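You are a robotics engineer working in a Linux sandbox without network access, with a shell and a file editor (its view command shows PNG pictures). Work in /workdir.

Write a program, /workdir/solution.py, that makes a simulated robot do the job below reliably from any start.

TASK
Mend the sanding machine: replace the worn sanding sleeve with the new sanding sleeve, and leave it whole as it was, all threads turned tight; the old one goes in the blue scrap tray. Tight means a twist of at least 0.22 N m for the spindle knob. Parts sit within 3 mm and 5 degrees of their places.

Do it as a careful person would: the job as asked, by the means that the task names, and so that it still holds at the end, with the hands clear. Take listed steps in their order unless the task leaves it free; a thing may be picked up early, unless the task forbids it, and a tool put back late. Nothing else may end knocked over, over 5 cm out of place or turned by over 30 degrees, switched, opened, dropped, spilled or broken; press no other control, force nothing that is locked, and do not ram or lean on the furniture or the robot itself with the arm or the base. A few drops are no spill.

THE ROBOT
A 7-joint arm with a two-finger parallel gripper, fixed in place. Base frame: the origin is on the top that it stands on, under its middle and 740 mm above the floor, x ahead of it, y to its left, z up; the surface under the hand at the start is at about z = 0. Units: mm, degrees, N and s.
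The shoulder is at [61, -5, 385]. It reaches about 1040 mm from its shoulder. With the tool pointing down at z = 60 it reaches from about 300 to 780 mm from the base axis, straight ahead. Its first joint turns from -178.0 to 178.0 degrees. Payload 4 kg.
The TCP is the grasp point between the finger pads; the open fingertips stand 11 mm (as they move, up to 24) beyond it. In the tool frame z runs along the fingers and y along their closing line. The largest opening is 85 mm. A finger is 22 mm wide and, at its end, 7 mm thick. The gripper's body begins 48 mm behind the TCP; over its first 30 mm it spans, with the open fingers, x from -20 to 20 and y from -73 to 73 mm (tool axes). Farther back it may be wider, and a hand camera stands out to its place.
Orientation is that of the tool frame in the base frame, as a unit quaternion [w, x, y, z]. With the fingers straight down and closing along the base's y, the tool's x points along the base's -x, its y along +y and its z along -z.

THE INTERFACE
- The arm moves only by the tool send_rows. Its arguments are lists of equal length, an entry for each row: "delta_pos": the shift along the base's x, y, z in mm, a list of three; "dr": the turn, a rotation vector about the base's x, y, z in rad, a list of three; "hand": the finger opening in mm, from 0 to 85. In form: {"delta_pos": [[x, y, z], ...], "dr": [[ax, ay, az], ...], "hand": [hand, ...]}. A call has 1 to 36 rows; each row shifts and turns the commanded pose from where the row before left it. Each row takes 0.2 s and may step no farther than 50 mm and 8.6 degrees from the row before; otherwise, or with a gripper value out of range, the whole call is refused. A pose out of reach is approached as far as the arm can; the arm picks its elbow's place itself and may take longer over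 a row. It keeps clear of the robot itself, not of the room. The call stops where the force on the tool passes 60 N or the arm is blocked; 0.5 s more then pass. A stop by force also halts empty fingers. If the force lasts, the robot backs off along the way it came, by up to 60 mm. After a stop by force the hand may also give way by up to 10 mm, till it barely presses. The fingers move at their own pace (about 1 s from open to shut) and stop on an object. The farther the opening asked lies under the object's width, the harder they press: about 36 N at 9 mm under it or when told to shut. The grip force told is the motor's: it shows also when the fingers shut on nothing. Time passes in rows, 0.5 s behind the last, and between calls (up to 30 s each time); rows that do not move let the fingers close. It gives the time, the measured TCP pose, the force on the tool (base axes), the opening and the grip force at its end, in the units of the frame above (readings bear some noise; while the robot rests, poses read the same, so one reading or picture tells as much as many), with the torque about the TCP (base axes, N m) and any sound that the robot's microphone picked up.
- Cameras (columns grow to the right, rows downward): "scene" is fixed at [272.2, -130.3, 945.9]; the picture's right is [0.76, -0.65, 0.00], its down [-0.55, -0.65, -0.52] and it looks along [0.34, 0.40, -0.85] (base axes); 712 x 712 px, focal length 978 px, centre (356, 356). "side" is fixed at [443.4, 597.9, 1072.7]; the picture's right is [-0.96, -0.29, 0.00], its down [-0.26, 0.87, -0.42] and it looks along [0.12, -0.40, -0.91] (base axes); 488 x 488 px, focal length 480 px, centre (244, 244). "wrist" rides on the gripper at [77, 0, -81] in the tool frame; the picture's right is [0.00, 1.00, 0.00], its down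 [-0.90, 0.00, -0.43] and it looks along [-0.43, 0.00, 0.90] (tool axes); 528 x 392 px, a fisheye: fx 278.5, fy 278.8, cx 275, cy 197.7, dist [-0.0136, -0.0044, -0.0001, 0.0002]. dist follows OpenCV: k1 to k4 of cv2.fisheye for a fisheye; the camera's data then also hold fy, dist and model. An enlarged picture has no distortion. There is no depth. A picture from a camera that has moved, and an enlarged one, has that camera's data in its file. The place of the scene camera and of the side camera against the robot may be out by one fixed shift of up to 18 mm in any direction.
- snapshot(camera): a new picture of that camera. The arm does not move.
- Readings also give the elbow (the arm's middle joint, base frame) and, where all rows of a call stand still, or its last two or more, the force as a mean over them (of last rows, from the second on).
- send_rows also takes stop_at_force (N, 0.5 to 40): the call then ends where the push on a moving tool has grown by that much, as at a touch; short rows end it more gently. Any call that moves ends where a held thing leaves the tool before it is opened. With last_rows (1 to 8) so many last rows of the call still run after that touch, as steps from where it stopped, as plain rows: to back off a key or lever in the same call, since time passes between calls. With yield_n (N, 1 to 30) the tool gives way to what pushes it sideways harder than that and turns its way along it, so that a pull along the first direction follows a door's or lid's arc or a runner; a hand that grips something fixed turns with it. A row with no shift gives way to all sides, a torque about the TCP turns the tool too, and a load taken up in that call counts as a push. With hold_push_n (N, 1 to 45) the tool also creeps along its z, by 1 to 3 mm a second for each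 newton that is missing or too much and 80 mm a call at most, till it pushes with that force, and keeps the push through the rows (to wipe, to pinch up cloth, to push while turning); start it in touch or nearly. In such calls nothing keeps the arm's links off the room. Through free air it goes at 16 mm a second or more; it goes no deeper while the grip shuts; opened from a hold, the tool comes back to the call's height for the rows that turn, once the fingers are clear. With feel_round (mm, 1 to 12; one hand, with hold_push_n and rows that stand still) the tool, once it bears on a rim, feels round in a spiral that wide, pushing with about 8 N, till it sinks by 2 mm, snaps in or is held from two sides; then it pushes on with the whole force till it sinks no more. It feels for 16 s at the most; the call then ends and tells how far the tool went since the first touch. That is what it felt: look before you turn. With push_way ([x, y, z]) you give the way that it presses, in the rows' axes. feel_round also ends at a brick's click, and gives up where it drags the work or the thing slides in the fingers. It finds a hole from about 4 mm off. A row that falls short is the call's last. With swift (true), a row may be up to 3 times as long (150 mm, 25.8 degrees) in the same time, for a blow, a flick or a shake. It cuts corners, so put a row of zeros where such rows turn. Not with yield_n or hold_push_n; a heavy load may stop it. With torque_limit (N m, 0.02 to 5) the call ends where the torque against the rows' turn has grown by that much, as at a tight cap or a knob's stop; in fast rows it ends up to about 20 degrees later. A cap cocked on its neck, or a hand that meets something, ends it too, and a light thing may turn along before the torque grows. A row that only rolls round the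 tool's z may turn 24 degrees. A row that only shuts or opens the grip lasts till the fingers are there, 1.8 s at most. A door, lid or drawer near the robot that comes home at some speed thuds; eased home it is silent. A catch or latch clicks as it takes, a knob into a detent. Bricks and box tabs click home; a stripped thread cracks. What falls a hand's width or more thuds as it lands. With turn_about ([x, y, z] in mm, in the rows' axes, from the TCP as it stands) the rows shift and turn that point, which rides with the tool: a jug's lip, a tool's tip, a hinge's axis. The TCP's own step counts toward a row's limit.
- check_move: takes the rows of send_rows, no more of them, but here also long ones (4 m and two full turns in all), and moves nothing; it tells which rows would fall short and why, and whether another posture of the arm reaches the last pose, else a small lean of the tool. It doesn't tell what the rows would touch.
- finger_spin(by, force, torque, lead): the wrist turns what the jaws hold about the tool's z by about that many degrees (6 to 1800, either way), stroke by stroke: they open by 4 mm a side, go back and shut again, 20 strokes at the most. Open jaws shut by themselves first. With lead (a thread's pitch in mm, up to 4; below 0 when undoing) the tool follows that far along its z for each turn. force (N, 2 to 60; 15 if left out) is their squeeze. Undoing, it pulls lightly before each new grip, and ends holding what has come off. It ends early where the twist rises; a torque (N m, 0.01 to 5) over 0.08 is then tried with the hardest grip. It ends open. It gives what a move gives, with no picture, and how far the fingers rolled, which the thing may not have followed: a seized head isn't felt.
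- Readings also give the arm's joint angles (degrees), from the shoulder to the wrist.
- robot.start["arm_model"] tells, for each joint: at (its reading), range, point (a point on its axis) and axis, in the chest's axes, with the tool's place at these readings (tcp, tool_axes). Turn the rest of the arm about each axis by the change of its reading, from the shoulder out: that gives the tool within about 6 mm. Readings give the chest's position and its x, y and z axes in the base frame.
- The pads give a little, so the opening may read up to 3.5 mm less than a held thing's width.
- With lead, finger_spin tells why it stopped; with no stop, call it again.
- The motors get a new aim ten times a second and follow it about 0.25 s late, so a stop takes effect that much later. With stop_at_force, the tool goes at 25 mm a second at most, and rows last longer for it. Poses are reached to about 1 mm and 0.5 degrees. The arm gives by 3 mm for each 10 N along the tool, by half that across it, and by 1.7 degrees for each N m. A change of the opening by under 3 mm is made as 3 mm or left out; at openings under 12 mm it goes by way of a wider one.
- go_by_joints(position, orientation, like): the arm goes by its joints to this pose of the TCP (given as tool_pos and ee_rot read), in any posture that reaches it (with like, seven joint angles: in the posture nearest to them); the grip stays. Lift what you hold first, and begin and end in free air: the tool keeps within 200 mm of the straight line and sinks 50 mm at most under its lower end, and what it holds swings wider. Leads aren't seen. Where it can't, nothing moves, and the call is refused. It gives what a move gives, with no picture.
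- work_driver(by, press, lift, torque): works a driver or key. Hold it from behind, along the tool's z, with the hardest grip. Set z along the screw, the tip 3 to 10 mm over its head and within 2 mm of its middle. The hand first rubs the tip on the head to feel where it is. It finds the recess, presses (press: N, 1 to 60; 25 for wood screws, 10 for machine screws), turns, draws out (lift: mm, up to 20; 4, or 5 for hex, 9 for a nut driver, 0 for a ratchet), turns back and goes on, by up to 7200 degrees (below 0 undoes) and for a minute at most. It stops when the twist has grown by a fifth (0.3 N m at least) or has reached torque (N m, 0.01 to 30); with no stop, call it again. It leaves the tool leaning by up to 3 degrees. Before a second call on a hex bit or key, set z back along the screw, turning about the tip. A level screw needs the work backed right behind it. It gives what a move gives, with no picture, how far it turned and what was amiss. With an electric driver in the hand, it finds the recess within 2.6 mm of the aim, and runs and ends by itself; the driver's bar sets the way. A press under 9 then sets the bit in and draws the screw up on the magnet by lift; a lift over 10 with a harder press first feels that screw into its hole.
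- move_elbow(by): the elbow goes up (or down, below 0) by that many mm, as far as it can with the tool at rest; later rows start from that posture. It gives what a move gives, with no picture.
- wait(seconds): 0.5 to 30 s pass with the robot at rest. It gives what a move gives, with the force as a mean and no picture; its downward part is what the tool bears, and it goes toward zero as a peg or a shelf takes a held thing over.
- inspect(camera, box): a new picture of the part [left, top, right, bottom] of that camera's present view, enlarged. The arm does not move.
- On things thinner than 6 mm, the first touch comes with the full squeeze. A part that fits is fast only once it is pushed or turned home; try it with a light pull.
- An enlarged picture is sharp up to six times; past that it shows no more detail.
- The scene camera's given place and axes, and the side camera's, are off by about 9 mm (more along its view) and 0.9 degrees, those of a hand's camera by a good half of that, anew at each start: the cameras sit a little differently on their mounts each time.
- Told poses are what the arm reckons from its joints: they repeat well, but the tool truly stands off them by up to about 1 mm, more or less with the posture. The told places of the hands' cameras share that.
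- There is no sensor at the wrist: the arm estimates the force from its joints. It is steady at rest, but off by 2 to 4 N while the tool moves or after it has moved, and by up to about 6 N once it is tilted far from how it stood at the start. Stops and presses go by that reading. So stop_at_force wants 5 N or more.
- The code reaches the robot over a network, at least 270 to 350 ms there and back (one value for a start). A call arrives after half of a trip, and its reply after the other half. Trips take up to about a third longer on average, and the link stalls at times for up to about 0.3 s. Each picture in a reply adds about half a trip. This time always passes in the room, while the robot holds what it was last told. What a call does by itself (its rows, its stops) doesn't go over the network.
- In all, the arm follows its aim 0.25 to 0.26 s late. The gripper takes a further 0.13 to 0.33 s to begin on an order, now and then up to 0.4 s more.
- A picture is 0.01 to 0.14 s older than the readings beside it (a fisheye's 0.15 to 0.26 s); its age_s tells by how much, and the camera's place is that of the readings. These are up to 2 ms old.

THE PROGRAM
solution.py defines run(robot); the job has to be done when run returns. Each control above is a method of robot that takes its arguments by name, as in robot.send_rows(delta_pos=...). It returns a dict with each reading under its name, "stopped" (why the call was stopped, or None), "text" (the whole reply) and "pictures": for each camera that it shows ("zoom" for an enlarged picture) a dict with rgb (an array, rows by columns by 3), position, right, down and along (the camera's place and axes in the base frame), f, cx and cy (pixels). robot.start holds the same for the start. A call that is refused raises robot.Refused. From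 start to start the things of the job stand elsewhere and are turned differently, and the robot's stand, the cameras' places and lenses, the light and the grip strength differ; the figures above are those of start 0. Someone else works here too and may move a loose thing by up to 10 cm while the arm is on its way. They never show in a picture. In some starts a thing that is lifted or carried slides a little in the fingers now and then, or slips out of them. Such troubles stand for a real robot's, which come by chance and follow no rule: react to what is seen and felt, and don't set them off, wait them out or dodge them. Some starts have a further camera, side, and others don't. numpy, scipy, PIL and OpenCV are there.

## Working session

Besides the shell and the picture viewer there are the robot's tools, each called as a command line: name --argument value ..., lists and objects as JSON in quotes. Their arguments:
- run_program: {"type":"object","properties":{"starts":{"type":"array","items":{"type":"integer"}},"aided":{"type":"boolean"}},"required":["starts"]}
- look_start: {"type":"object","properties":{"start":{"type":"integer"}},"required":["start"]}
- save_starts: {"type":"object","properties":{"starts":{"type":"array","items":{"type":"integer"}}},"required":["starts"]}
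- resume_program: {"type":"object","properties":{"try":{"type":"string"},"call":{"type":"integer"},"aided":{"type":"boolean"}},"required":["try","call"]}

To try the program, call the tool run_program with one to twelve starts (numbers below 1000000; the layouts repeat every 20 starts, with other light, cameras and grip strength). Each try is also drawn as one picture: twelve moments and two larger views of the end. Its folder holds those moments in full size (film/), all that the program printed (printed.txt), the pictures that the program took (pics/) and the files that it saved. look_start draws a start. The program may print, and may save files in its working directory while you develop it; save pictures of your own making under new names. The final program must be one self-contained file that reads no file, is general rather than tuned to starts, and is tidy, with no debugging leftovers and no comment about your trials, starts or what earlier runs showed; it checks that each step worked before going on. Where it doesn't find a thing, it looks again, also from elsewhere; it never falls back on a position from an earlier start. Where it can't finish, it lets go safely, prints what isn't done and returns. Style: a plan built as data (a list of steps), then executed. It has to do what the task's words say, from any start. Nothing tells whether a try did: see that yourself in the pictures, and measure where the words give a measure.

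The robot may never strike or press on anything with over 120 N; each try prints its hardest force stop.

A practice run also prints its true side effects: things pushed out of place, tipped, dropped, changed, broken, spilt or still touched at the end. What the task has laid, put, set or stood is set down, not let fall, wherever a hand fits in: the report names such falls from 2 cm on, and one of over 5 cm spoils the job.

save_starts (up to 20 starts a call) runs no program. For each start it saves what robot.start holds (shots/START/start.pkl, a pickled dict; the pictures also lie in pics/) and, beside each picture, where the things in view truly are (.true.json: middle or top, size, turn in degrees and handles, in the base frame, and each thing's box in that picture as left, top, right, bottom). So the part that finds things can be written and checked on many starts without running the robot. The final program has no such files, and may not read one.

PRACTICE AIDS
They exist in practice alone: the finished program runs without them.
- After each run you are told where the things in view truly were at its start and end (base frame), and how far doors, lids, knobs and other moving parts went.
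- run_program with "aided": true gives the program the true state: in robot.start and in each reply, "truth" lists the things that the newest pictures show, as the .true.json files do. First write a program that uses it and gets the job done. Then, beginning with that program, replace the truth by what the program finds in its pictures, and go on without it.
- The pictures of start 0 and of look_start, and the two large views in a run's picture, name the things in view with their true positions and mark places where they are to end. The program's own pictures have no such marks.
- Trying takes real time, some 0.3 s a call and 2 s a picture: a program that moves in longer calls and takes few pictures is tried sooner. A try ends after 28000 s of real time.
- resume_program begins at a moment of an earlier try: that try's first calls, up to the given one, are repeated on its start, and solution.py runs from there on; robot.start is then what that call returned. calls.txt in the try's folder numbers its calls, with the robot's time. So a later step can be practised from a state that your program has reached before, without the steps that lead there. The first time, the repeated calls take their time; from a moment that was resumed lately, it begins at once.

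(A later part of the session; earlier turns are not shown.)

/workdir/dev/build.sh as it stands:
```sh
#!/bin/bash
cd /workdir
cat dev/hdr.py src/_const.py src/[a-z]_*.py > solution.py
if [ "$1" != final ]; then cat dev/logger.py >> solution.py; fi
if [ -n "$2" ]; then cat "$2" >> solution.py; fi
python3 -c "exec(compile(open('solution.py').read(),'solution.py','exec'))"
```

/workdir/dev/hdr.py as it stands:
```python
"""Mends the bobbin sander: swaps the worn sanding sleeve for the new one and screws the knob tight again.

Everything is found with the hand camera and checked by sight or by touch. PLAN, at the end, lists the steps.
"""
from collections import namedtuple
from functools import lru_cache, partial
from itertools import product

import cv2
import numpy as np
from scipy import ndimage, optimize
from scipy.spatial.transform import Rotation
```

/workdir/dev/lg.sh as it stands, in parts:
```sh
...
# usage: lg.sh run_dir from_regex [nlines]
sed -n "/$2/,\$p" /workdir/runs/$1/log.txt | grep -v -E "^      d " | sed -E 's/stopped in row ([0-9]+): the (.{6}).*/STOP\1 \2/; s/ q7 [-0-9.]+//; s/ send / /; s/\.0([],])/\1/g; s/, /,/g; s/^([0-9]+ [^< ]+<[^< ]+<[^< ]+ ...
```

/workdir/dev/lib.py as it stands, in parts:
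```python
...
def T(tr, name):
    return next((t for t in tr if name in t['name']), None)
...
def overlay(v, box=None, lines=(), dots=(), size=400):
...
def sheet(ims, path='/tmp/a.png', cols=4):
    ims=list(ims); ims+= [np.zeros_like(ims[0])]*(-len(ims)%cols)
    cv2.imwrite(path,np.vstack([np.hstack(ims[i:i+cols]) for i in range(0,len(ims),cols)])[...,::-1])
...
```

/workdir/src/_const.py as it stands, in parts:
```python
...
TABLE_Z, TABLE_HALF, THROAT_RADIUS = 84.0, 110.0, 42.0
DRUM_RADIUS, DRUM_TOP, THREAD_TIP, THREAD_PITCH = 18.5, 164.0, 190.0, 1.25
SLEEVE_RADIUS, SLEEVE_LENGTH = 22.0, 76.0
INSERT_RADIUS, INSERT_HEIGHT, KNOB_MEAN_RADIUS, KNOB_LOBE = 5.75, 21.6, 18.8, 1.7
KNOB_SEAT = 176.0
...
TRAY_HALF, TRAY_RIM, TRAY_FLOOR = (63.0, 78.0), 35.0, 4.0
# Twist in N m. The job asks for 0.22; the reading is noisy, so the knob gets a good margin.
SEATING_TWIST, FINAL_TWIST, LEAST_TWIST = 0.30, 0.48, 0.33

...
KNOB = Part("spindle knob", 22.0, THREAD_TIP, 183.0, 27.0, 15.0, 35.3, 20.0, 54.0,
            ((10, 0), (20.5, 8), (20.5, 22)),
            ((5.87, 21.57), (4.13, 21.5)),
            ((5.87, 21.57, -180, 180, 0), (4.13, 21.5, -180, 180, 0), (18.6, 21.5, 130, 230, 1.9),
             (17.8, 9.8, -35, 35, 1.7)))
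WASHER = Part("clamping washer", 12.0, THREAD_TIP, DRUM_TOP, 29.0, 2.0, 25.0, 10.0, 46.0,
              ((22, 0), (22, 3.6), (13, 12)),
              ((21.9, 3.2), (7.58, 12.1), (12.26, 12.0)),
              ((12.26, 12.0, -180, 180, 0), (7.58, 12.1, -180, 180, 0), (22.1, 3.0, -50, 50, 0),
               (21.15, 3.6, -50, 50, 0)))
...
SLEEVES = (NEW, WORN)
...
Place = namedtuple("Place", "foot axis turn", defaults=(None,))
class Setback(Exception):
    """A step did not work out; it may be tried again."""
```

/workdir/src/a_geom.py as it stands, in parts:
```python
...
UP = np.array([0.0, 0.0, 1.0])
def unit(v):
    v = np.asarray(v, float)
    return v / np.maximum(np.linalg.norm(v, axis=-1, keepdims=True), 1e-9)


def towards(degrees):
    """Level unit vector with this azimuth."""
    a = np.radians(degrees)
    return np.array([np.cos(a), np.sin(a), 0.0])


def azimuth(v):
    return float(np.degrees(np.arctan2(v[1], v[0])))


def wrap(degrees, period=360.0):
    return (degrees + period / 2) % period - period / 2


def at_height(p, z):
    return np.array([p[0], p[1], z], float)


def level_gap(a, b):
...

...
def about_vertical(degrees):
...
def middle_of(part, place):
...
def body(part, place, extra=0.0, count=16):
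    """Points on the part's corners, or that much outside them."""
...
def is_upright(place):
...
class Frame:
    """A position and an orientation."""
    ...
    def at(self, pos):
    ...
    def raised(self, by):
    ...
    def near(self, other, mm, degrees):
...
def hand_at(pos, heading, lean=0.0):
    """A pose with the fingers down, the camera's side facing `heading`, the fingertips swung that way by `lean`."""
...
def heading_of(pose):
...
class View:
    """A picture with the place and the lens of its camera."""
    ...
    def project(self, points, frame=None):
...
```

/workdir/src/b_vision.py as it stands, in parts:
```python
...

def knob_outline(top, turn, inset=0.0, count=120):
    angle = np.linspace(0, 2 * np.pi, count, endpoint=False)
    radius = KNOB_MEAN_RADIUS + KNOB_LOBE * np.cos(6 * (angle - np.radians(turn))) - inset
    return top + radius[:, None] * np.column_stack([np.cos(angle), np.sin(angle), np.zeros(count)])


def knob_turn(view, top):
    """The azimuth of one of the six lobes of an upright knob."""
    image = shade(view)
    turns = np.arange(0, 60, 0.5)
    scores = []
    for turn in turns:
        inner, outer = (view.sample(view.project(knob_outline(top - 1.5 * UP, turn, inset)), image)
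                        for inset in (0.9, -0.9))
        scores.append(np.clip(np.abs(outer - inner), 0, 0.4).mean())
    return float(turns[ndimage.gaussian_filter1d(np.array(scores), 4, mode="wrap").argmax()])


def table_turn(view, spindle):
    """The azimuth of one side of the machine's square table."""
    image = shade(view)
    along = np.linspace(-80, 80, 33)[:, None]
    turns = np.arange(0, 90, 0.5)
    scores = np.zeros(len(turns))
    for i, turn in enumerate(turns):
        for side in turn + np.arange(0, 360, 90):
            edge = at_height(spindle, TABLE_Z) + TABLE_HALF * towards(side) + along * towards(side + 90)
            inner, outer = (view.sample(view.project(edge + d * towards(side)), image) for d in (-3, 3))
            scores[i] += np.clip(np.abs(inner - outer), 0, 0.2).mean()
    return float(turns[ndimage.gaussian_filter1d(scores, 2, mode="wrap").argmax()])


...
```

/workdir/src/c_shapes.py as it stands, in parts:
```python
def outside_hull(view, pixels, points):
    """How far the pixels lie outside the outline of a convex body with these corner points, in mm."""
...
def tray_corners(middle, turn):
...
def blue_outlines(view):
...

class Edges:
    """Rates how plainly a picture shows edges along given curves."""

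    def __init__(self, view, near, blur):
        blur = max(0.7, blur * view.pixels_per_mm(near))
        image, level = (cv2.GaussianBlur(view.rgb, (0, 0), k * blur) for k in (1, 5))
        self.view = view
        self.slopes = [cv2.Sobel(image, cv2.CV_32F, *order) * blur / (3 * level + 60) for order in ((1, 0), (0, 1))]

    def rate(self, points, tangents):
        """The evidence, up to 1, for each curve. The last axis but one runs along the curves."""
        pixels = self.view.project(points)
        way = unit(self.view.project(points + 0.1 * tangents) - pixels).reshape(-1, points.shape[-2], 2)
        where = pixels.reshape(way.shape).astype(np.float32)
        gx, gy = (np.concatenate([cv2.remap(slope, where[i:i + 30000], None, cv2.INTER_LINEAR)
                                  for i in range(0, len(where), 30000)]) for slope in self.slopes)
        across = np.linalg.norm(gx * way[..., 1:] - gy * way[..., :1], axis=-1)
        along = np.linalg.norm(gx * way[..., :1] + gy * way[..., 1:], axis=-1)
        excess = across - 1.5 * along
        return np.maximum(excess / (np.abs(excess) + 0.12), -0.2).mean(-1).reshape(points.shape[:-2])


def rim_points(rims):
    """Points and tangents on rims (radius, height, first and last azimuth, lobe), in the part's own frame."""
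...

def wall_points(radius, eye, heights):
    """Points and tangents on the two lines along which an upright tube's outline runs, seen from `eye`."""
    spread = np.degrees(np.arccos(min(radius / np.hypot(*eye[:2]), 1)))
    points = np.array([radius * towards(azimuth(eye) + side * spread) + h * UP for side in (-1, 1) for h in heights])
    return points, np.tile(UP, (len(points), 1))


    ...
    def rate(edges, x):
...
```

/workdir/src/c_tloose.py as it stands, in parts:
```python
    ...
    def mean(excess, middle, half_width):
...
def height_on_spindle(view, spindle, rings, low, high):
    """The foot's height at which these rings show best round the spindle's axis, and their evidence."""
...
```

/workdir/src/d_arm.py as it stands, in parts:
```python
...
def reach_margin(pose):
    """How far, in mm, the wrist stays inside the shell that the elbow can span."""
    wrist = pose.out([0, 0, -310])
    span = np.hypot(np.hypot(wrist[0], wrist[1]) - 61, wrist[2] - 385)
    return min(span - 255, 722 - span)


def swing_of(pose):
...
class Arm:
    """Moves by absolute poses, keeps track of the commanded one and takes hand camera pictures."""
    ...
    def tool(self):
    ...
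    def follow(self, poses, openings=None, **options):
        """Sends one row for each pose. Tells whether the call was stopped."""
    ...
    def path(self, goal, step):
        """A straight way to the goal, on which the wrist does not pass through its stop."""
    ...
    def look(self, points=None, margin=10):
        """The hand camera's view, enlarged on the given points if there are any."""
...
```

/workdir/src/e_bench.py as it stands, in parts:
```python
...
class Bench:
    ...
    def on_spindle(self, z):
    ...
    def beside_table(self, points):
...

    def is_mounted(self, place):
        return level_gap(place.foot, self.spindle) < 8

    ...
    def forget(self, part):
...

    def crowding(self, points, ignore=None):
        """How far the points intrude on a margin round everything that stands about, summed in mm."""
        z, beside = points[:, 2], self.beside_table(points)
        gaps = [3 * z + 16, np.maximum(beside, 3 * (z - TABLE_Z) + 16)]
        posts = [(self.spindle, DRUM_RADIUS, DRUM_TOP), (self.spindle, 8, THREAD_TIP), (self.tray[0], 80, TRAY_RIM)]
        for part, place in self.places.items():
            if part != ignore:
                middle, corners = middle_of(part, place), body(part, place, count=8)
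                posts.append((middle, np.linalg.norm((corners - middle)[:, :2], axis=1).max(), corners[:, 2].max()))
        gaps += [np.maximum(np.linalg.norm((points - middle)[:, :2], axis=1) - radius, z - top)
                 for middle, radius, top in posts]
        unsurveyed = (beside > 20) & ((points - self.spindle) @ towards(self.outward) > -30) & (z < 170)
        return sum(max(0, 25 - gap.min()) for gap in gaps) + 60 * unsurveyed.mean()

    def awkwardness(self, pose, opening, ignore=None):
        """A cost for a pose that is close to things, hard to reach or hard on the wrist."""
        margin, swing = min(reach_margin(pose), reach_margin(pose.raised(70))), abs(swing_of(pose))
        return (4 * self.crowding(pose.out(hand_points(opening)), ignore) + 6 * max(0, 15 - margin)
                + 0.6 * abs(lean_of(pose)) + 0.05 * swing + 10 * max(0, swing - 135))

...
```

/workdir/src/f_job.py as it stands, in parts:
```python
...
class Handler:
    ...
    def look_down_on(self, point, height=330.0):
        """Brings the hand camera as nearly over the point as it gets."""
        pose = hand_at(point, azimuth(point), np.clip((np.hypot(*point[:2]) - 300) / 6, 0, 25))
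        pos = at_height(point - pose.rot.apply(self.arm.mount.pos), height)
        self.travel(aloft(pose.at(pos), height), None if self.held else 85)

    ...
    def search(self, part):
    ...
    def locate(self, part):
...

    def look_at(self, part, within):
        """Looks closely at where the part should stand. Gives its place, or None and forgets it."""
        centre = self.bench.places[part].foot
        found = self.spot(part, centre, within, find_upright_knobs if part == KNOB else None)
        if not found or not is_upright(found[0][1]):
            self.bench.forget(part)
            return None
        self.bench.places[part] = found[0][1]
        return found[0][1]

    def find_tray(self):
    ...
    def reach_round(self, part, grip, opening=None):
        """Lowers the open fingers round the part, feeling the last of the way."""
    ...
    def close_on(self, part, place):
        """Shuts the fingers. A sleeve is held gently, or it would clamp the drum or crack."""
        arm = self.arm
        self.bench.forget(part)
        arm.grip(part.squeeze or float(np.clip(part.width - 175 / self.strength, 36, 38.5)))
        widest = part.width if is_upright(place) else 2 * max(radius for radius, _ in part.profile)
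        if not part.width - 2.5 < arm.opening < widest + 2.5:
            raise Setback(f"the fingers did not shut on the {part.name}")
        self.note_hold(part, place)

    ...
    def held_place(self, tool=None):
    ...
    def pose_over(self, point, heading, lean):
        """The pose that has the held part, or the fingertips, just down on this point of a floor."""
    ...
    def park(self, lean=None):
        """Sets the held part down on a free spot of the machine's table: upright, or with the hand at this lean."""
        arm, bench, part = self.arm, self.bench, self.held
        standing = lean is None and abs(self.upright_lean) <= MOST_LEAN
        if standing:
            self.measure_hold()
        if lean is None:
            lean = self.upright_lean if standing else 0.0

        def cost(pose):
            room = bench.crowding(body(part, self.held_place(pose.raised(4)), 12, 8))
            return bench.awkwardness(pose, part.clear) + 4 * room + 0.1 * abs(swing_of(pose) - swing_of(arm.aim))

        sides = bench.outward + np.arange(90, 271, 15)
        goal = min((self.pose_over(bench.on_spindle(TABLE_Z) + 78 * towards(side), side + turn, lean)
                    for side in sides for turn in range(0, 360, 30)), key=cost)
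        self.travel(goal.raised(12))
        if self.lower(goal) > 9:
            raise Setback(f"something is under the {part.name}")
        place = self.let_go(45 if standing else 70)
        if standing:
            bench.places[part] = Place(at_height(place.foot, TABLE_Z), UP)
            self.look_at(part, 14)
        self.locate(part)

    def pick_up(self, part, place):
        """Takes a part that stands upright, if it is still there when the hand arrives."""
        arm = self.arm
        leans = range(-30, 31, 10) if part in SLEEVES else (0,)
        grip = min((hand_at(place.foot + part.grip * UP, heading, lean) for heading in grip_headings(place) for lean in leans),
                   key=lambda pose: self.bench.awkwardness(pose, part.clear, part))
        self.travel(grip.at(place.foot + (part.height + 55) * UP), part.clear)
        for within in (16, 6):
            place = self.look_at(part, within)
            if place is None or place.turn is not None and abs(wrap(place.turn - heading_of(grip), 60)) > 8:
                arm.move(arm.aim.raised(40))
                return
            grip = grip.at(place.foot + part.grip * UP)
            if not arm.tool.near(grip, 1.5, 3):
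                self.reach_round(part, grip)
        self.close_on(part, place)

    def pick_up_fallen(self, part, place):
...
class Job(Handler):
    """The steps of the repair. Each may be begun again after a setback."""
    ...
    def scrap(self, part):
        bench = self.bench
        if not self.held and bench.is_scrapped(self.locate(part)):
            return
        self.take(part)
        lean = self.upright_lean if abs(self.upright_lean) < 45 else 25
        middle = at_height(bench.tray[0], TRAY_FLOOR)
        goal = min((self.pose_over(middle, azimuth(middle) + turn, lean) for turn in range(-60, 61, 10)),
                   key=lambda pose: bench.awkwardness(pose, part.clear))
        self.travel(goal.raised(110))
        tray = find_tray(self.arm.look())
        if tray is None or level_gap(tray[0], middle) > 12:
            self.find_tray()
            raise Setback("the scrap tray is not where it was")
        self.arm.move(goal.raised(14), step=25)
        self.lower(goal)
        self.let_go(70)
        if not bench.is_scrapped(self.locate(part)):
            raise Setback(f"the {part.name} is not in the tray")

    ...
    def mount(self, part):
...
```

```bash
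cd /workdir && cat >> dev/lib.py <<'E'
def loadlooks(pat):
    out=[]
    for f in sorted(glob.glob(f'/workdir/runs/{pat}/looks.pkl')):
        for d in pickle.load(open(f,'rb')):
            v=View.__new__(View); v.rgb=d['rgb'].astype(np.float32); v.frame=v.told=Frame(d['frame'][0],Rotation.from_rotvec(d['frame'][1])); v.focal=d['focal']; v.middle=d['middle']; v.fisheye=False
            d['v']=v; d['run']=f.split('/')[-2].split('start')[1]; out.append(d)
    return out
E
cat > /tmp/v.py <<'E'
exec(open('/workdir/dev/lib.py').read())
ims=[]
for d in loadlooks('02[89]_*'):
    t=T(d['truth'] or [],'knob')
    if t and level_gap(t['centre'],d['spindle'])<5:
        z,e=height_on_spindle(d['v'],d['spindle'],KNOB.rings,173,193)
        top=at_height(d['spindle'],z+INSERT_HEIGHT); turn=knob_turn(d['v'],top)
        print(d['run'],round(wrap(turn-t['yaw'],60)),round(z+11-t['centre'][2],1),end=' | ')
        if len(ims)<8: ims.append(overlay(d['v'],lines=[d['v'].project(knob_outline(top-1.5*UP,turn))],size=300))
sheet(ims)
E
python3 /tmp/v.py; echo; grep -h "= all" runs/029*/log.txt | sed -E 's/.*spin., .([0-9.]+), ([-0-9.]+).*clam., .([0-9.]+), ([-0-9.]+).*new ., .([0-9.]+), ([-0-9.]+).*drum.*/k \1 \2 w \3 \4 s \5 \6/' | sort -k3,3n | awk '{printf "%s | ", $0; if (NR%3==0) print ""}'; echo; python3 dev/ev.py runs/029_start90 runs/029_start86 runs/029_start87; grep -h "= snug" runs/029*/log.txt | awk '{printf "%s ", $3}'; echo; grep -c feel_round runs/029*/log.txt | cut -d: -f2 | xargs
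```

```text
84 6 1.2 | 84 -6 0.2 | 85 -4 1.0 | 85 -4 0.8 | 86 4 1.2 | 86 -10 0.2 | 87 -4 1.0 | 87 -4 0.2 | 89 -7 0.8 | 89 -8 0.0 | 90 2 0.5 | 90 -2 0.0 | 91 -5 0.5 | 91 0 -0.2 | 92 -4 1.0 | 92 -4 0.0 | 93 4 1.0 | 93 -4 0.5 | 94 -7 0.5 | 94 -9 0.0 | 96 -9 0.8 | 96 6 0.5 | 96 -8 0.5 | 97 4 0.8 | 97 -3 1.0 | 
k 184.25 0.01 w 161.0 0.25 s 86.25 0.71 | k 183.0 0.02 w 161.0 0.21 s 84.75 0.66 | k 188.0 0.02 w 161.0 0.23 s 86.5 0.65 | 
k 190.5 0.02 w 164.75 0.66 s 92.25 0.69 | k 178.0 0.03 w 163.5 0.69 s 91.75 0.76 | k 180.5 0.03 w 164.75 0.65 s 92.25 0.66 | 
k 184.0 0.03 w 163.25 0.67 s 91.5 0.75 | k 186.5 0.03 w 165.25 0.69 s 92.75 0.67 | k 187.0 0.03 w 161.0 0.27 s 85.25 0.64 | 
k 189.75 0.03 w 161.25 0.22 s 85.75 0.64 | k 191.25 0.03 w 164.0 0.71 s 92.25 0.78 | k 176.5 0.04 w 161.5 0.19 s 83.5 0.65 | 
k 178.0 0.04 w 161.0 0.24 s 85.75 0.63 | k 179.0 0.04 w 161.0 0.23 s 83.0 0.61 | k 188.5 0.04 w 163.75 0.65 s 91.75 0.7 | 
k 189.0 0.04 w 161.25 0.22 s 85.5 0.65 | k 190.0 0.04 w 163.75 0.69 s 92.0 0.75 | k 177.25 0.05 w 164.0 0.69 s 91.5 0.74 | 
k 190.25 0.05 w 163.25 0.69 s 91.25 0.73 | k 179.25 0.12 w 161.5 0.24 s 85.75 0.62 | k 176.0 0.82 w 163.25 0.25 s 89.0 0.45 | 
k 176.0 0.85 w 164.0 0.26 s 88.5 0.42 | k 176.25 0.87 w 163.75 0.23 s 91.25 0.41 | k 176.5 0.87 w 164.0 0.23 s 90.5 0.41 | 
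k 176.0 0.88 w 163.25 0.24 s 87.25 0.44 | k 176.25 0.88 w 163.75 0.24 s 90.5 0.43 | k 183.75 0.88 w 165.25 0.27 s 89.0 0.39 | 
k 176.0 0.89 w 163.0 0.19 s 88.0 0.43 | k 183.5 0.89 w 164.0 0.3 s 90.5 0.43 | k 184.0 0.89 w 164.0 0.29 s 89.75 0.42 | 
k 184.0 0.89 w 165.5 0.34 s 89.75 0.48 | k 184.25 0.89 w 163.75 0.3 s 90.0 0.48 | k 175.75 0.9 w 161.75 0.25 s 89.0 0.47 | 
k 183.5 0.9 w 163.25 0.28 s 89.75 0.43 | k 183.5 0.9 w 163.75 0.27 s 89.25 0.44 | k 183.5 0.9 w 164.25 0.27 s 89.75 0.48 | 
k 183.75 0.9 w 164.25 0.27 s 87.75 0.42 | k 183.75 0.9 w 164.25 0.3 s 89.5 0.44 | k 184.0 0.9 w 164.25 0.3 s 90.0 0.42 | 
k 176.5 0.91 w 164.5 0.21 s 91.25 0.47 | k 177.0 0.91 w 163.75 0.24 s 88.0 0.43 | 
runs/029_start90
  62 send move<travel<park<put_aside: q7 -21.0 heard: thud stopped in row 2: the held thing left the tool; the commanded pose is
  62 send move<travel<park<put_aside: clamping  moved [410.0, -279.0, 219.0] -> [348.0, -256.0, 107.0] tilt 74
  63 send grip<recover: clamping  moved [348.0, -256.0, 107.0] -> [367.0, -239.0, 90.0] tilt 0
  73 send feel<reach_round<grasp_mounted<take: clamping  moved [367.0, -239.0, 90.0] -> [338.0, -241.0, 90.0] tilt 0
  77 send move<travel<scrap: worn sand slid [-2.6, 0.1, 1.3] tilt 0->3
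runs/029_start86
  81 snap look<scrap: worn sand slid [-1.6, -1.4, 3.7] tilt 0->0
  82 send move<scrap: worn sand slid [1.5, 1.7, -3.1] tilt 0->0
  99 send move<travel<line_up: new sandi slid [0.2, -0.2, 3.2] tilt 0->0
  118 send move<travel<pick_up<take: clamping  moved [628.0, 129.0, 90.0] -> [684.0, 146.0, 90.0] tilt 0
  184 send screw_down: spindle k slid [0.7, -0.6, 3.6] tilt 0->0
runs/029_start87
  129 send move<travel<pick_up<take: spindle k moved [416.0, 118.0, 95.0] -> [416.0, 98.0, 95.0] tilt 0
  130 insp look<spot<look_at<pick_up<take: spindle k moved [416.0, 98.0, 95.0] -> [417.0, 59.0, 95.0] tilt 0
  166 send regrip<screw_down: spindle k slid [-0.2, -0.2, -2.5] tilt 0->0
0.04 0.53 0.02 -0.02 0.66 0.66 1.16 0.77 0.05 0.48 0.5 0.67 0.7 0.68 
1 0 0 0 0 0 0 1 0 0 0 1
```

View /tmp/a.png

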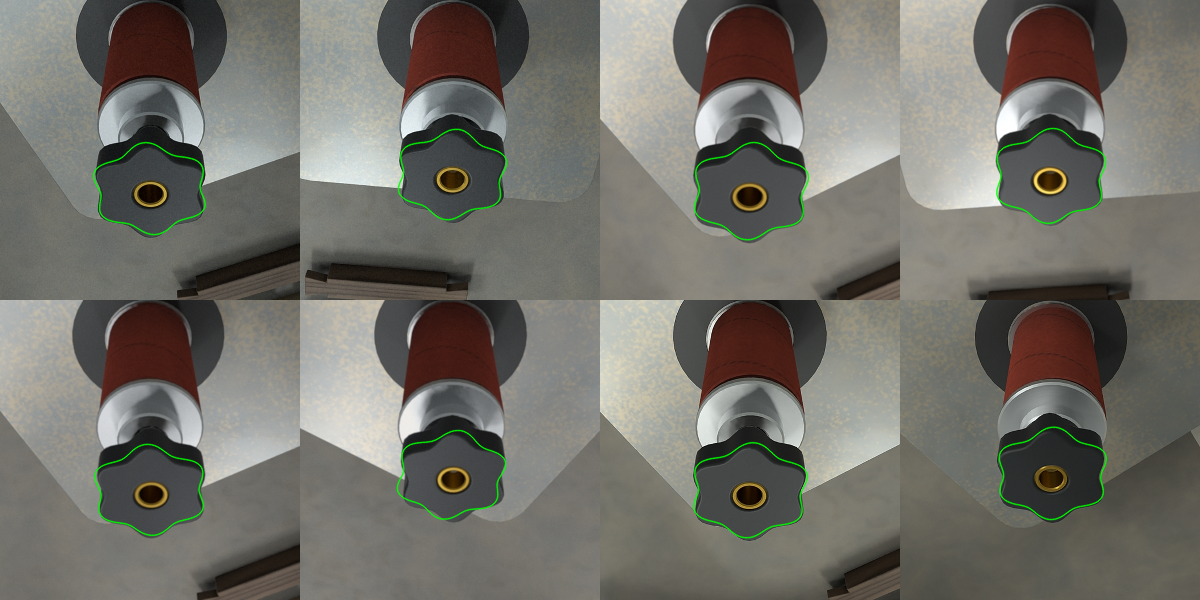

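```bash
cd /workdir && f=$(grep -l "snug 1.16" runs/029*/log.txt); echo $f; grep -B26 "snug 1.16" $f | grep -v "  d " | sed -E 's/ q7 [-0-9.]+//; s/, /,/g' | cut -c1-190; for f in runs/029*/log.txt; do grep -B14 -E "= snug (0\.[3-9]|1)" $f | grep -E "^[0-9]+ " | sed -E 's/^[0-9]+ send ([a-z]+).* sw(-?[0-9]+) .* M(-?[0-9.]+) o([0-9.]+) g([0-9.]+).*/\1:\2:\3:o\4:g\5/' | xargs; done
cat > /tmp/v.py <<'E'
exec(open('/workdir/dev/lib.py').read())
def kt(view, top, blur=0.3, radii=(18.3,18.7,19.1),lobe=1.8):
    edges=Edges(view,top,blur); turns=np.arange(0,60,1.0)
    curves=[rim_points([(r,-0.3,a,a+120,lobe) for a in (0,120,240)]) for r in radii]
    R=np.array([about_vertical(t).as_matrix().T for t in turns])
    sc=np.max([edges.rate(top+p@R,t@R) for p,t in curves],0)
    return turns[ndimage.gaussian_filter1d(sc,2,mode='wrap').argmax()]
L=[]
for d in loadlooks('02[89]_*'):
    t=T(d['truth'] or [],'knob')
    if t and level_gap(t['centre'],d['spindle'])<5:
        z,e=height_on_spindle(d['v'],d['spindle'],KNOB.rings,173,193)
        L.append((d['v'],at_height(d['spindle'],z+INSERT_HEIGHT),t['yaw']))
for kw in (dict(),dict(blur=0.6),dict(blur=0.6,radii=(18.7,)),dict(blur=1.0,radii=(18.7,))):
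    print(kw,[round(wrap(kt(v,top,**kw)-y,60)) for v,top,y in L])
E
python3 /tmp/v.py
```

```text
runs/029_start90/log.txt
520 send screw_down t848.6 [409.2,-279.7,201.6] sw-150 l0 F[-0.1,0.0,1.0] M0.03 o35.2 g33.3
      T spindle knob [410.0,-280.0,187.0] yaw 56.0 tilt 0 rel [-0.9,-0.2,14.6]
521 send regrip<screw_down t855.4 [409.9,-278.7,201.4] sw150 l0 F[0.4,-1.3,-0.8] M0.05 o35.6 g33.5
522 send screw_down t857.9 [411.1,-279.6,200.7] sw34 l1 F[4.6,-0.7,-1.9] M-0.16 o35.2 g34.2 stopped in row 6: the torque grew by the amount asked; the commanded pose is now the measured one
523 send snug<screw_down t859.0 [411.1,-279.7,200.7] sw31 l1 F[-0.2,-1.8,-2.1] M0.28 o35.2 g33.8
524 send snug<screw_down t860.1 [411.1,-279.7,200.6] sw27 l1 F[1.9,-1.6,-1.0] M0.2 o35.6 g33.6
525 send snug<screw_down t861.1 [411.1,-279.7,200.5] sw23 l1 F[3.6,-0.2,0.1] M0.37 o35.6 g33.7
526 send snug<screw_down t862.2 [411.2,-279.8,200.5] sw20 l0 F[0.3,-0.8,-0.1] M0.51 o35.6 g33.7
527 send snug<screw_down t863.3 [411.2,-279.9,200.5] sw16 l1 F[1.2,-0.7,0.8] M0.42 o35.6 g34.2
528 send snug<screw_down t864.3 [411.2,-280.0,200.4] sw12 l1 F[-0.5,-2.8,0.5] M0.17 o35.6 g33.6
529 send snug<screw_down t865.4 [411.3,-280.1,200.3] sw8 l1 F[-0.3,-2.0,1.8] M0.4 o36.0 g33.5
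530 send snug<screw_down t866.5 [411.5,-280.2,200.4] sw5 l1 F[2.9,-2.0,-0.2] M1.14 o36.0 g33.6
531 send grip<snug<screw_down t868.1 [411.1,-279.9,201.2] sw3 l1 F[1.4,-0.8,-1.1] M-0.02 o53.6 g0.0
    = snug 1.16
regrip:150:-0.08:o35.1:g44.6 screw:-150:-0.04:o35.1:g44.5 regrip:150:0.0:o35.1:g44.7 screw:-25:-0.14:o35.1:g44.9 snug:-28:0.55:o35.7:g44.7 grip:-28:0.02:o53.9:g0.1
regrip:150:-0.13:o35.1:g32.9 screw:101:-0.32:o35.1:g33.3 snug:98:0.1:o35.1:g32.3 snug:94:0.24:o35.6:g33.0 snug:90:0.25:o35.6:g32.6 snug:87:0.57:o35.6:g32.9 grip:86:-0.09:o54.3:g0.0

regrip:150:0.16:o35.3:g37.0 screw:39:0.36:o35.3:g36.7 snug:36:0.29:o35.3:g36.9 snug:32:0.69:o35.3:g36.9 grip:31:0.03:o54.0:g0.1
snug:23:0.37:o35.6:g33.7 snug:20:0.51:o35.6:g33.7 snug:16:0.42:o35.6:g34.2 snug:12:0.17:o35.6:g33.6 snug:8:0.4:o36.0:g33.5 snug:5:1.14:o36.0:g33.6 grip:3:-0.02:o53.6:g0.0
regrip:150:0.04:o35.3:g43.0 screw:29:-0.18:o35.3:g42.9 snug:26:0.19:o35.3:g42.9 snug:22:0.24:o35.7:g42.7 snug:19:0.71:o35.7:g42.6 grip:18:-0.06:o54.2:g0.0
regrip:119:0.18:o35.1:g29.8 screw:-150:0.14:o35.1:g29.8 regrip:150:0.08:o35.1:g30.0 screw:93:-0.25:o35.1:g29.6 snug:91:0.59:o35.1:g29.8 grip:90:0.11:o54.3:g0.1
regrip:150:0.08:o35.3:g25.1 screw:-150:0.09:o35.3:g24.9 regrip:150:0.14:o35.3:g24.3 screw:31:-0.35:o35.3:g24.9 snug:29:0.58:o35.3:g24.8 grip:28:0.08:o54.4:g0.1
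regrip:150:-0.03:o35.1:g30.2 screw:38:-0.36:o35.1:g31.1 snug:35:0.18:o35.1:g30.6 snug:31:0.45:o35.7:g31.1 snug:27:0.1:o35.7:g30.9 snug:24:0.62:o35.7:g30.7 grip:23:-0.05:o54.3:g0.1

regrip:150:-0.08:o35.1:g28.6 screw:36:-0.5:o35.1:g28.4 snug:34:0.39:o35.1:g28.9 snug:30:0.19:o35.6:g28.4 snug:26:0.22:o35.6:g28.5 snug:22:0.65:o35.6:g28.7 grip:21:-0.05:o54.5:g0.0
regrip:150:0.12:o35.3:g27.1 screw:-150:-0.05:o35.3:g26.4 regrip:150:0.08:o35.3:g26.5 screw:24:-0.69:o35.3:g27.0 snug:22:0.83:o35.7:g26.7 grip:21:0.15:o54.4:g0.2
{} [1, 0, 0, 0, 0, -1, 0, 0, 1, 1, 0, 0, 0, -1, -1, 0, 0, 0, 0, 0, 0, 0, 1, 0, 1]
{'blur': 0.6} [1, 0, 0, 0, 0, -1, 0, 0, 1, 0, 0, 1, 1, -1, 0, 0, 1, 1, 0, 1, 0, 1, 0, 0, 1]
{'blur': 0.6, 'radii': (18.7,)} [1, 0, 0, 0, 1, 0, 0, 0, 0, -1, 0, 0, 0, -1, -1, -1, 1, 1, 0, 0, 0, 1, -1, 0, 1]
{'blur': 1.0, 'radii': (18.7,)} [2, 1, 0, 0, 2, 0, 1, 1, 1, 0, 0, 0, 0, -1, 0, 1, 2, 1, 1, 0, 0, 1, -1, 1, 1]
```

```bash
cd /workdir && python3 - <<'E'
def sub(p,a,b,n=1):
    s=open(p).read(); assert a in s,(p,a); open(p,'w').write(s.replace(a,b))
s=open('src/b_vision.py').read()
a=s.index('def knob_outline'); b=s.index('def table_turn')
open('src/b_vision.py','w').write(s[:a]+s[b:])
sub('src/c_shapes.py','def wall_points(','''def knob_turn(view, top):
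    """The azimuth of one of the six lobes of a level knob whose star has its upper face there."""
    points, tangents = rim_points([(KNOB_MEAN_RADIUS, -0.3, first, first + 120, KNOB_LOBE) for first in (0, 120, 240)])
    turns = np.array([about_vertical(-turn).as_matrix() for turn in range(60)])
    scores = Edges(view, top, 0.6).rate(top + points @ turns, tangents @ turns)
    return float(ndimage.gaussian_filter1d(scores, 2, mode="wrap").argmax())


def wall_points(''')
sub('src/_const.py','5.75, 21.6, 18.8, 1.7','5.75, 21.6, 18.7, 1.8')
sub('src/_const.py','0.30, 0.48, 0.33','0.30, 0.44, 0.33')
sub('src/c_shapes.py','class Edges:','''def tray_stays(view, tray):
    """Whether the blue in this view still lies within the tray's outline."""
    outlines = blue_outlines(view)
    return bool(outlines) and np.percentile(outside_hull(view, outlines[0], tray_corners(*tray)), 95) < 12


class Edges:''')
sub('src/f_job.py','''        tray = find_tray(self.arm.look())
        if tray is None or level_gap(tray[0], middle) > 12:
''','''        if not tray_stays(self.arm.look(), bench.tray):
''')
sub('src/f_job.py','> 0.045','> 0.035')
sub('src/d_arm.py','''    """How far, in mm, the wrist stays inside the shell that the elbow can span."""''','''    """How far, in mm, the wrist stays inside the shell that the elbow can span, and the hand off the robot's body."""''')
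sub('src/d_arm.py','''    span = np.hypot(np.hypot(wrist[0], wrist[1]) - 61, wrist[2] - 385)
    return min(span - 255, 722 - span)''','''    span = np.hypot(np.hypot(*wrist[:2]) - 61, wrist[2] - 385)
    return min(span - 255, 722 - span, np.hypot(*wrist[:2]) - 215, np.hypot(*pose.pos[:2]) - 215)''')
sub('src/f_job.py','''        """Brings the hand camera as nearly over the point as it gets."""
        pose = hand_at(point, azimuth(point), np.clip((np.hypot(*point[:2]) - 300) / 6, 0, 25))
        pos = at_height(point - pose.rot.apply(self.arm.mount.pos), height)
''','''        """Brings the hand camera over the point, as far as the arm reaches and the room is known to be free."""
        pose = hand_at(point, azimuth(point), np.clip((np.hypot(*point[:2]) - 300) / 6, 0, 25))
        pos = at_height(self.bench.near_aisle(point - pose.rot.apply(self.arm.mount.pos)), height)
''')
sub('src/e_bench.py','''    def is_mounted(''','''    def near_aisle(self, point):
        """The nearest point that is not far from the line between the robot and the spindle."""
        way = towards(self.outward)
        on_line = np.clip(point @ way, 0, self.spindle @ way) * way
        aside = at_height(point, 0) - on_line
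        return on_line + unit(aside) * min(np.linalg.norm(aside), 200)

    def is_mounted(''')
s=open('src/e_bench.py').read()
a=s.index('    def crowding'); b=s.index('    def awkwardness')
s=s[:a]+'''    def posts(self, ignore=None):
        """Upright cylinders (middle, radius, top) round everything that stands about."""
        posts = [(self.spindle, DRUM_RADIUS, DRUM_TOP), (self.spindle, 8, THREAD_TIP), (self.tray[0], 80, TRAY_RIM)]
        for part, place in self.places.items():
            if part != ignore:
                middle, corners = middle_of(part, place), body(part, place, count=8)
                posts.append((middle, np.linalg.norm((corners - middle)[:, :2], axis=1).max(), corners[:, 2].max()))
        return posts

    def room_at(self, point):
        return min(level_gap(point, middle) - radius for middle, radius, top in self.posts() if top > point[2])

    def crowding(self, points, ignore=None):
        """How far the points intrude on a margin round the bench and the things on it, summed in mm."""
        z, beside = points[:, 2], self.beside_table(points)
        gaps = [3 * z + 16, np.maximum(beside, 3 * (z - TABLE_Z) + 16)]
        gaps += [np.maximum(np.linalg.norm((points - middle)[:, :2], axis=1) - radius, z - top)
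                 for middle, radius, top in self.posts(ignore)]
        unsurveyed = (beside > 20) & ((points - self.spindle) @ towards(self.outward) > -30) & (z < 170)
        return sum(max(0, 25 - gap.min()) for gap in gaps) + 60 * unsurveyed.mean()

'''+s[b:]
open('src/e_bench.py','w').write(s)
sub('src/f_job.py','''        def cost(pose):
            room = bench.crowding(body(part, self.held_place(pose.raised(4)), 12, 8))
            return bench.awkwardness(pose, part.clear) + 4 * room + 0.1 * abs(swing_of(pose) - swing_of(arm.aim))

        sides = bench.outward + np.arange(90, 271, 15)
        goal = min((self.pose_over(bench.on_spindle(TABLE_Z) + 78 * towards(side), side + turn, lean)
                    for side in sides for turn in range(0, 360, 30)), key=cost)
''','''        spots = [bench.on_spindle(TABLE_Z) + 78 * towards(bench.outward + side) for side in range(90, 271, 15)]
        most_room = min(max(map(bench.room_at, spots)), 55)
        goal = min((self.pose_over(spot, bench.outward + swing, lean)
                    for spot in spots if bench.room_at(spot) >= most_room for swing in range(-150, 151, 15)),
                   key=lambda pose: bench.awkwardness(pose, part.clear) + 0.1 * abs(swing_of(pose) - swing_of(arm.aim)))
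''')
sub('src/f_job.py','''            lean = self.upright_lean if standing else 0.0

''','''            lean = self.upright_lean if standing else 0.0
''')
sub('src/f_job.py','''        widest = part.width if is_upright(place) else 2 * max(radius for radius, _ in part.profile)
        if not part.width - 2.5 < arm.opening < widest + 2.5:''','''        if not part.width - 2.5 < arm.opening < 2 * max(radius for radius, _ in part.profile) + 2.5:''')
sub('src/f_job.py','''        """Looks closely at where the part should stand. Gives its place, or None and forgets it."""
        centre = self.bench.places[part].foot
        found = self.spot(part, centre, within, find_upright_knobs if part == KNOB else None)
        if not found or not is_upright(found[0][1]):
            self.bench.forget(part)
            return None
        self.bench.places[part] = found[0][1]
        return found[0][1]
''','''        """Looks closely at where the part should stand upright. Gives its place, or None."""
        found = self.spot(part, foot, 16, find_upright_knobs if part == KNOB else None)
        return next((place for _, place in found if is_upright(place)), None)
''')
sub('src/f_job.py','def look_at(self, part, within):','def look_at(self, part, foot):')
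sub('src/f_job.py','''        if standing:
            bench.places[part] = Place(at_height(place.foot, TABLE_Z), UP)
            self.look_at(part, 14)
        self.locate(part)
''','''        bench.places[part] = standing and self.look_at(part, at_height(place.foot, TABLE_Z)) or self.search(part)
''')
sub('src/f_job.py','''        for within in (16, 6):
            place = self.look_at(part, within)
            if place is None or place.turn is not None and abs(wrap(place.turn - heading_of(grip), 60)) > 8:
                arm.move(arm.aim.raised(40))
                return
            grip = grip.at(place.foot + part.grip * UP)
            if not arm.tool.near(grip, 1.5, 3):
                self.reach_round(part, grip)
        self.close_on(part, place)
''','''        place = self.look_at(part, place.foot)
        if place is None or place.turn is not None and abs(wrap(place.turn - heading_of(grip), 60)) > 8:
            self.bench.forget(part)
            return
        self.reach_round(part, grip.at(place.foot + part.grip * UP))
        closer = None if part in SLEEVES else self.look_at(part, place.foot)
        if closer and 1.5 < level_gap(closer.foot, self.arm.tool.pos) < 6:
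            self.reach_round(part, grip.at(closer.foot + part.grip * UP))
        self.close_on(part, closer or place)
''')
sub('src/f_job.py','''        """Takes a part that stands upright, if it is still there when the hand arrives."""
        arm = self.arm
''','''        """Takes a part that stands upright, if it is still there when the hand arrives."""
''')
E
cat > dev/xslip.py <<'E'


# ---- dev only: lets parts go on purpose while they are carried, to practise the recovery
_run2 = run
def run(robot):
    seed = int(abs(robot.start['pictures']['scene']['position'][0]) * 1000); rng = np.random.default_rng(seed)
    names = [f'{p.name}:{w}' for p in (KNOB, WASHER) for w in ('off', 'on')] + ['worn sleeve:off', 'new sleeve:on']
    todo = {n: rng.uniform(5, 420 if 'sleeve' in n else 200) for n in rng.choice(names, XCOUNT, replace=False)} if XPARTS is None else {n: rng.uniform(*XRANGE) for n in XPARTS}
    jobs = []; init = Job.__init__
    def __init__(s, r): init(s, r); jobs.append(s)
    Job.__init__ = __init__
    move = Arm.move
    def _wrapped(self, goal, opening=None, step=45.0):
        job = jobs[0]; st = [f.name for f in traceback.extract_stack()]
        key = job.held and f"{job.held.name}:{'on' if 'mount' in st else 'off'}"
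        if key in todo and self.grips and opening is None:
            poses = self.path(goal, step); lens = np.cumsum([np.linalg.norm(b.pos - a.pos) for a, b in zip([self.aim] + poses, poses)])
            if lens[-1] > todo[key]:
                k = int(np.searchsorted(lens, todo.pop(key))); w = self.opening; asked = self.asked
                try: self.follow(poses[:k + 1], [asked if i < k - 1 else w + 12 for i in range(k + 1)])
                except Setback: pass
                self.grip(w + 12); self.asked = w + 12
                print('XSLIP', key, np.round(self.tool.pos - job.bench.spindle).tolist())
                raise Setback('x')
            todo[key] -= lens[-1]
        return move(self, goal, opening, step)
    Arm.move = _wrapped
    _run2(robot)
XPARTS, XCOUNT, XRANGE = None, 3, None
E
dev/build.sh dev dev/xslip.py
```

```text
(no output)
```

run_program --starts '[108,110,115,101,102,103]' --aided true

```text
start 108: the program ran to its end; ended at 256 s after 94 calls; force stops 0; side effects: none; picture: runs/030_start108/film.png
truly, at the start (base frame, mm): new sanding sleeve middle [103.0, -237.0, 38.0], turned -179.0 degrees; clamping washer middle [57.0, -523.0, 170.0], turned 135.0 degrees; spindle knob middle [57.0, -523.0, 187.0], turned 135.0 degrees; worn sanding sleeve middle [57.0, -523.0, 124.0], turned 135.0 degrees; bobbin scrap top [275.0, -615.0, 4.0], turned 114.0 degrees
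truly, at the end (base frame, mm): rubber drum middle [57.0, -523.0, 125.0], turned 135.0 degrees; new sanding sleeve middle [103.0, -237.0, 38.0], turned -179.0 degrees; clamping washer middle [57.0, -523.0, 170.0], turned 135.0 degrees; spindle knob middle [-308.0, 95.0, 14.0], turned -163.0 degrees; worn sanding sleeve middle [57.0, -523.0, 124.0], turned 135.0 degrees; bobbin scrap top [275.0, -615.0, 4.0], turned 114.0 degrees; long maple rail middle [-191.0, -255.0, 9.0], turned -135.0 degrees; walnut cross rail middle [-131.0, -294.0, 9.0], turned -135.0 degrees; long maple rail middle [-247.0, -198.0, 9.0], turned -135.0 degrees
XSLIP spindle knob:off [-0.0, -0.0, 243.0]
unscrew the spindle knob and put it aside: x
unscrew the spindle knob and put it aside: the part slipped out of the fingers
unscrew the spindle knob and put it aside: the part slipped out of the fingers
unscrew the spindle knob and put it aside: the arm did not get to its pose (out of reach)
Not done: unscrew the spindle knob and put it aside; take off the clamping washer and put it aside; pull off the worn sleeve and put it in the scrap tray; slide the new sleeve onto the drum; put the clamping washer back; set the knob on its thread; screw the knob tight; draw the hand back

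start 110: the program ran to its end; ended at 470 s after 215 calls; force stops 0; side effects: bobbin worn was dropped, not set down; picture: runs/030_start110/film.png
truly, at the start (base frame, mm): new sanding sleeve middle [243.0, -151.0, 38.0], turned 33.0 degrees; clamping washer middle [410.0, -280.0, 170.0], turned -180.0 degrees; spindle knob middle [410.0, -280.0, 187.0], turned -180.0 degrees; worn sanding sleeve middle [410.0, -280.0, 124.0], turned 180.0 degrees; bobbin scrap top [636.0, -234.0, 4.0], turned 176.0 degrees
truly, at the end (base frame, mm): rubber drum middle [410.0, -280.0, 125.0], turned 180.0 degrees; new sanding sleeve middle [243.0, -151.0, 38.0], turned 33.0 degrees; clamping washer middle [364.0, -304.0, 90.0], turned -135.0 degrees; spindle knob middle [362.0, -222.0, 95.0], turned 38.0 degrees; worn sanding sleeve middle [547.0, -247.0, 68.0], turned -166.0 degrees; bobbin scrap top [636.0, -234.0, 4.0], turned 176.0 degrees; long maple rail middle [45.0, -265.0, 9.0], turned -90.0 degrees; long maple rail middle [-35.0, -265.0, 9.0], turned -90.0 degrees; walnut cross rail middle [115.0, -250.0, 9.0], turned -90.0 degrees
XSLIP spindle knob:off [-50.0, 58.0, 126.0]
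unscrew the spindle knob and put it aside: x
XSLIP worn sleeve:off [151.0, 31.0, 277.0]
pull off the worn sleeve and put it in the scrap tray: x
pull off the worn sleeve and put it in the scrap tray: the worn sleeve is not in sight
pull off the worn sleeve and put it in the scrap tray: the worn sleeve is not in sight
pull off the worn sleeve and put it in the scrap tray: the worn sleeve is not in sight
pull off the worn sleeve and put it in the scrap tray: the worn sleeve is not in sight
Not done: pull off the worn sleeve and put it in the scrap tray; slide the new sleeve onto the drum; put the clamping washer back; set the knob on its thread; screw the knob tight; draw the hand back

start 115: the program ran to its end; ended at 670 s after 338 calls; force stops 0; side effects: bobbin worn was dropped, not set down; picture: runs/030_start115/film.png
truly, at the start (base frame, mm): new sanding sleeve middle [355.0, 379.0, 38.0], turned -28.0 degrees; clamping washer middle [330.0, 560.0, 170.0], turned -90.0 degrees; spindle knob middle [330.0, 560.0, 187.0], turned -90.0 degrees; worn sanding sleeve middle [330.0, 560.0, 124.0], turned -90.0 degrees; bobbin scrap top [215.0, 787.0, 4.0], turned -127.0 degrees
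truly, at the end (base frame, mm): new sanding sleeve middle [331.0, 560.0, 124.0], turned -25.0 degrees; clamping washer middle [330.0, 560.0, 170.0], turned -49.0 degrees; spindle knob middle [291.0, 411.0, 11.0], turned -115.0 degrees; worn sanding sleeve middle [256.0, 759.0, 43.0], turned -83.0 degrees; bobbin scrap top [215.0, 786.0, 4.0], turned -127.0 degrees; walnut cross rail middle [300.0, 265.0, 9.0], turned 0.0 degrees; long maple rail middle [315.0, 195.0, 9.0], turned 0.0 degrees; long maple rail middle [315.0, 115.0, 9.0], turned 0.0 degrees
XSLIP worn sleeve:off [-115.0, 226.0, 279.0]
pull off the worn sleeve and put it in the scrap tray: x
XSLIP clamping washer:on [59.0, -35.0, 242.0]
put the clamping washer back: x
XSLIP spindle knob:on [-26.0, -26.0, 240.0]
set the knob on its thread: x
set the knob on its thread: the spindle knob is not in sight
set the knob on its thread: the spindle knob is not in sight
set the knob on its thread: the spindle knob is not in sight
set the knob on its thread: the spindle knob is not in sight
Not done: set the knob on its thread; screw the knob tight; draw the hand back

start 101: the program ran to its end; ended at 538 s after 288 calls; force stops 0; side effects: none; picture: runs/030_start101/film.png
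truly, at the start (base frame, mm): new sanding sleeve middle [338.0, 188.0, 38.0], turned -87.0 degrees; clamping washer middle [330.0, 360.0, 170.0], turned -90.0 degrees; spindle knob middle [330.0, 360.0, 187.0], turned -90.0 degrees; worn sanding sleeve middle [330.0, 360.0, 124.0], turned -90.0 degrees; bobbin scrap top [297.0, 627.0, 4.0], turned -85.0 degrees
truly, at the end (base frame, mm): new sanding sleeve middle [330.0, 361.0, 124.0], turned -110.0 degrees; clamping washer middle [329.0, 360.0, 170.0], turned 23.0 degrees; spindle knob middle [270.0, 355.0, 95.0], turned -44.0 degrees; worn sanding sleeve middle [297.0, 628.0, 42.0], turned -73.0 degrees; bobbin scrap top [297.0, 627.0, 4.0], turned -85.0 degrees
XSLIP clamping washer:off [23.0, -75.0, 203.0]
take off the clamping washer and put it aside: x
XSLIP new sleeve:on [8.0, -173.0, 107.0]
slide the new sleeve onto the drum: x
XSLIP spindle knob:on [-70.0, -22.0, 241.0]
set the knob on its thread: x
set the knob on its thread: the arm did not get to its pose (out of reach)
set the knob on its thread: the arm did not get to its pose (out of reach)
set the knob on its thread: the arm did not get to its pose (out of reach)
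set the knob on its thread: the arm did not get to its pose (out of reach)
Not done: set the knob on its thread; screw the knob tight; draw the hand back

start 102: the program ran to its end; ended at 537 s after 258 calls; force stops 0; side effects: none; picture: runs/030_start102/film.png
truly, at the start (base frame, mm): new sanding sleeve middle [18.0, -318.0, 38.0], turned 153.0 degrees; clamping washer middle [92.0, -559.0, 170.0], turned 135.0 degrees; spindle knob middle [92.0, -559.0, 187.0], turned 135.0 degrees; worn sanding sleeve middle [92.0, -559.0, 124.0], turned 135.0 degrees; bobbin scrap top [279.0, -713.0, 4.0], turned 141.0 degrees; long maple rail middle [-155.0, -290.0, 9.0], turned -135.0 degrees; walnut cross rail middle [-95.0, -329.0, 9.0], turned -135.0 degrees; long maple rail middle [-212.0, -233.0, 9.0], turned -135.0 degrees
truly, at the end (base frame, mm): new sanding sleeve middle [92.0, -559.0, 124.0], turned 135.0 degrees; clamping washer middle [93.0, -559.0, 170.0], turned -88.0 degrees; spindle knob middle [92.0, -559.0, 187.0], turned -159.0 degrees; worn sanding sleeve middle [281.0, -714.0, 25.0], turned 22.0 degrees; bobbin scrap top [280.0, -714.0, 4.0], turned 141.0 degrees; walnut cross rail middle [-95.0, -329.0, 9.0], turned -135.0 degrees; long maple rail middle [-155.0, -290.0, 9.0], turned -135.0 degrees
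XSLIP clamping washer:off [-26.0, 2.0, 241.0]
take off the clamping washer and put it aside: x
XSLIP worn sleeve:off [126.0, -103.0, 279.0]
pull off the worn sleeve and put it in the scrap tray: x
XSLIP new sleeve:on [-13.0, 40.0, 278.0]
slide the new sleeve onto the drum: x
Done.

start 103: the program ran to its end; ended at 991 s after 522 calls; force stops 0; side effects: none; picture: runs/030_start103/film.png
truly, at the start (base frame, mm): new sanding sleeve middle [342.0, 372.0, 38.0], turned -155.0 degrees; clamping washer middle [330.0, 560.0, 170.0], turned -90.0 degrees; spindle knob middle [330.0, 560.0, 187.0], turned -90.0 degrees; worn sanding sleeve middle [330.0, 560.0, 124.0], turned -90.0 degrees; bobbin scrap top [185.0, 749.0, 4.0], turned -87.0 degrees
truly, at the end (base frame, mm): rubber drum middle [330.0, 560.0, 125.0], turned -92.0 degrees; new sanding sleeve middle [330.0, 560.0, 124.0], turned -149.0 degrees; clamping washer middle [361.0, 525.0, 90.0], turned -34.0 degrees; spindle knob middle [274.0, 506.0, 95.0], turned 135.0 degrees; worn sanding sleeve middle [185.0, 750.0, 42.0], turned -36.0 degrees; bobbin scrap top [185.0, 749.0, 4.0], turned -87.0 degrees; walnut cross rail middle [300.0, 265.0, 9.0], turned 0.0 degrees; long maple rail middle [315.0, 195.0, 9.0], turned 0.0 degrees; long maple rail middle [315.0, 115.0, 9.0], turned 0.0 degrees
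XSLIP clamping washer:off [37.0, -37.0, 242.0]
take off the clamping washer and put it aside: x
XSLIP worn sleeve:off [-0.0, 0.0, 185.0]
pull off the worn sleeve and put it in the scrap tray: x
put the clamping washer back: the clamping washer could not be picked up
put the clamping washer back: the clamping washer could not be picked up
put the clamping washer back: the clamping washer could not be picked up
put the clamping washer back: the clamping washer could not be picked up
put the clamping washer back: the clamping washer could not be picked up
Not done: put the clamping washer back; set the knob on its thread; screw the knob tight; draw the hand back
```

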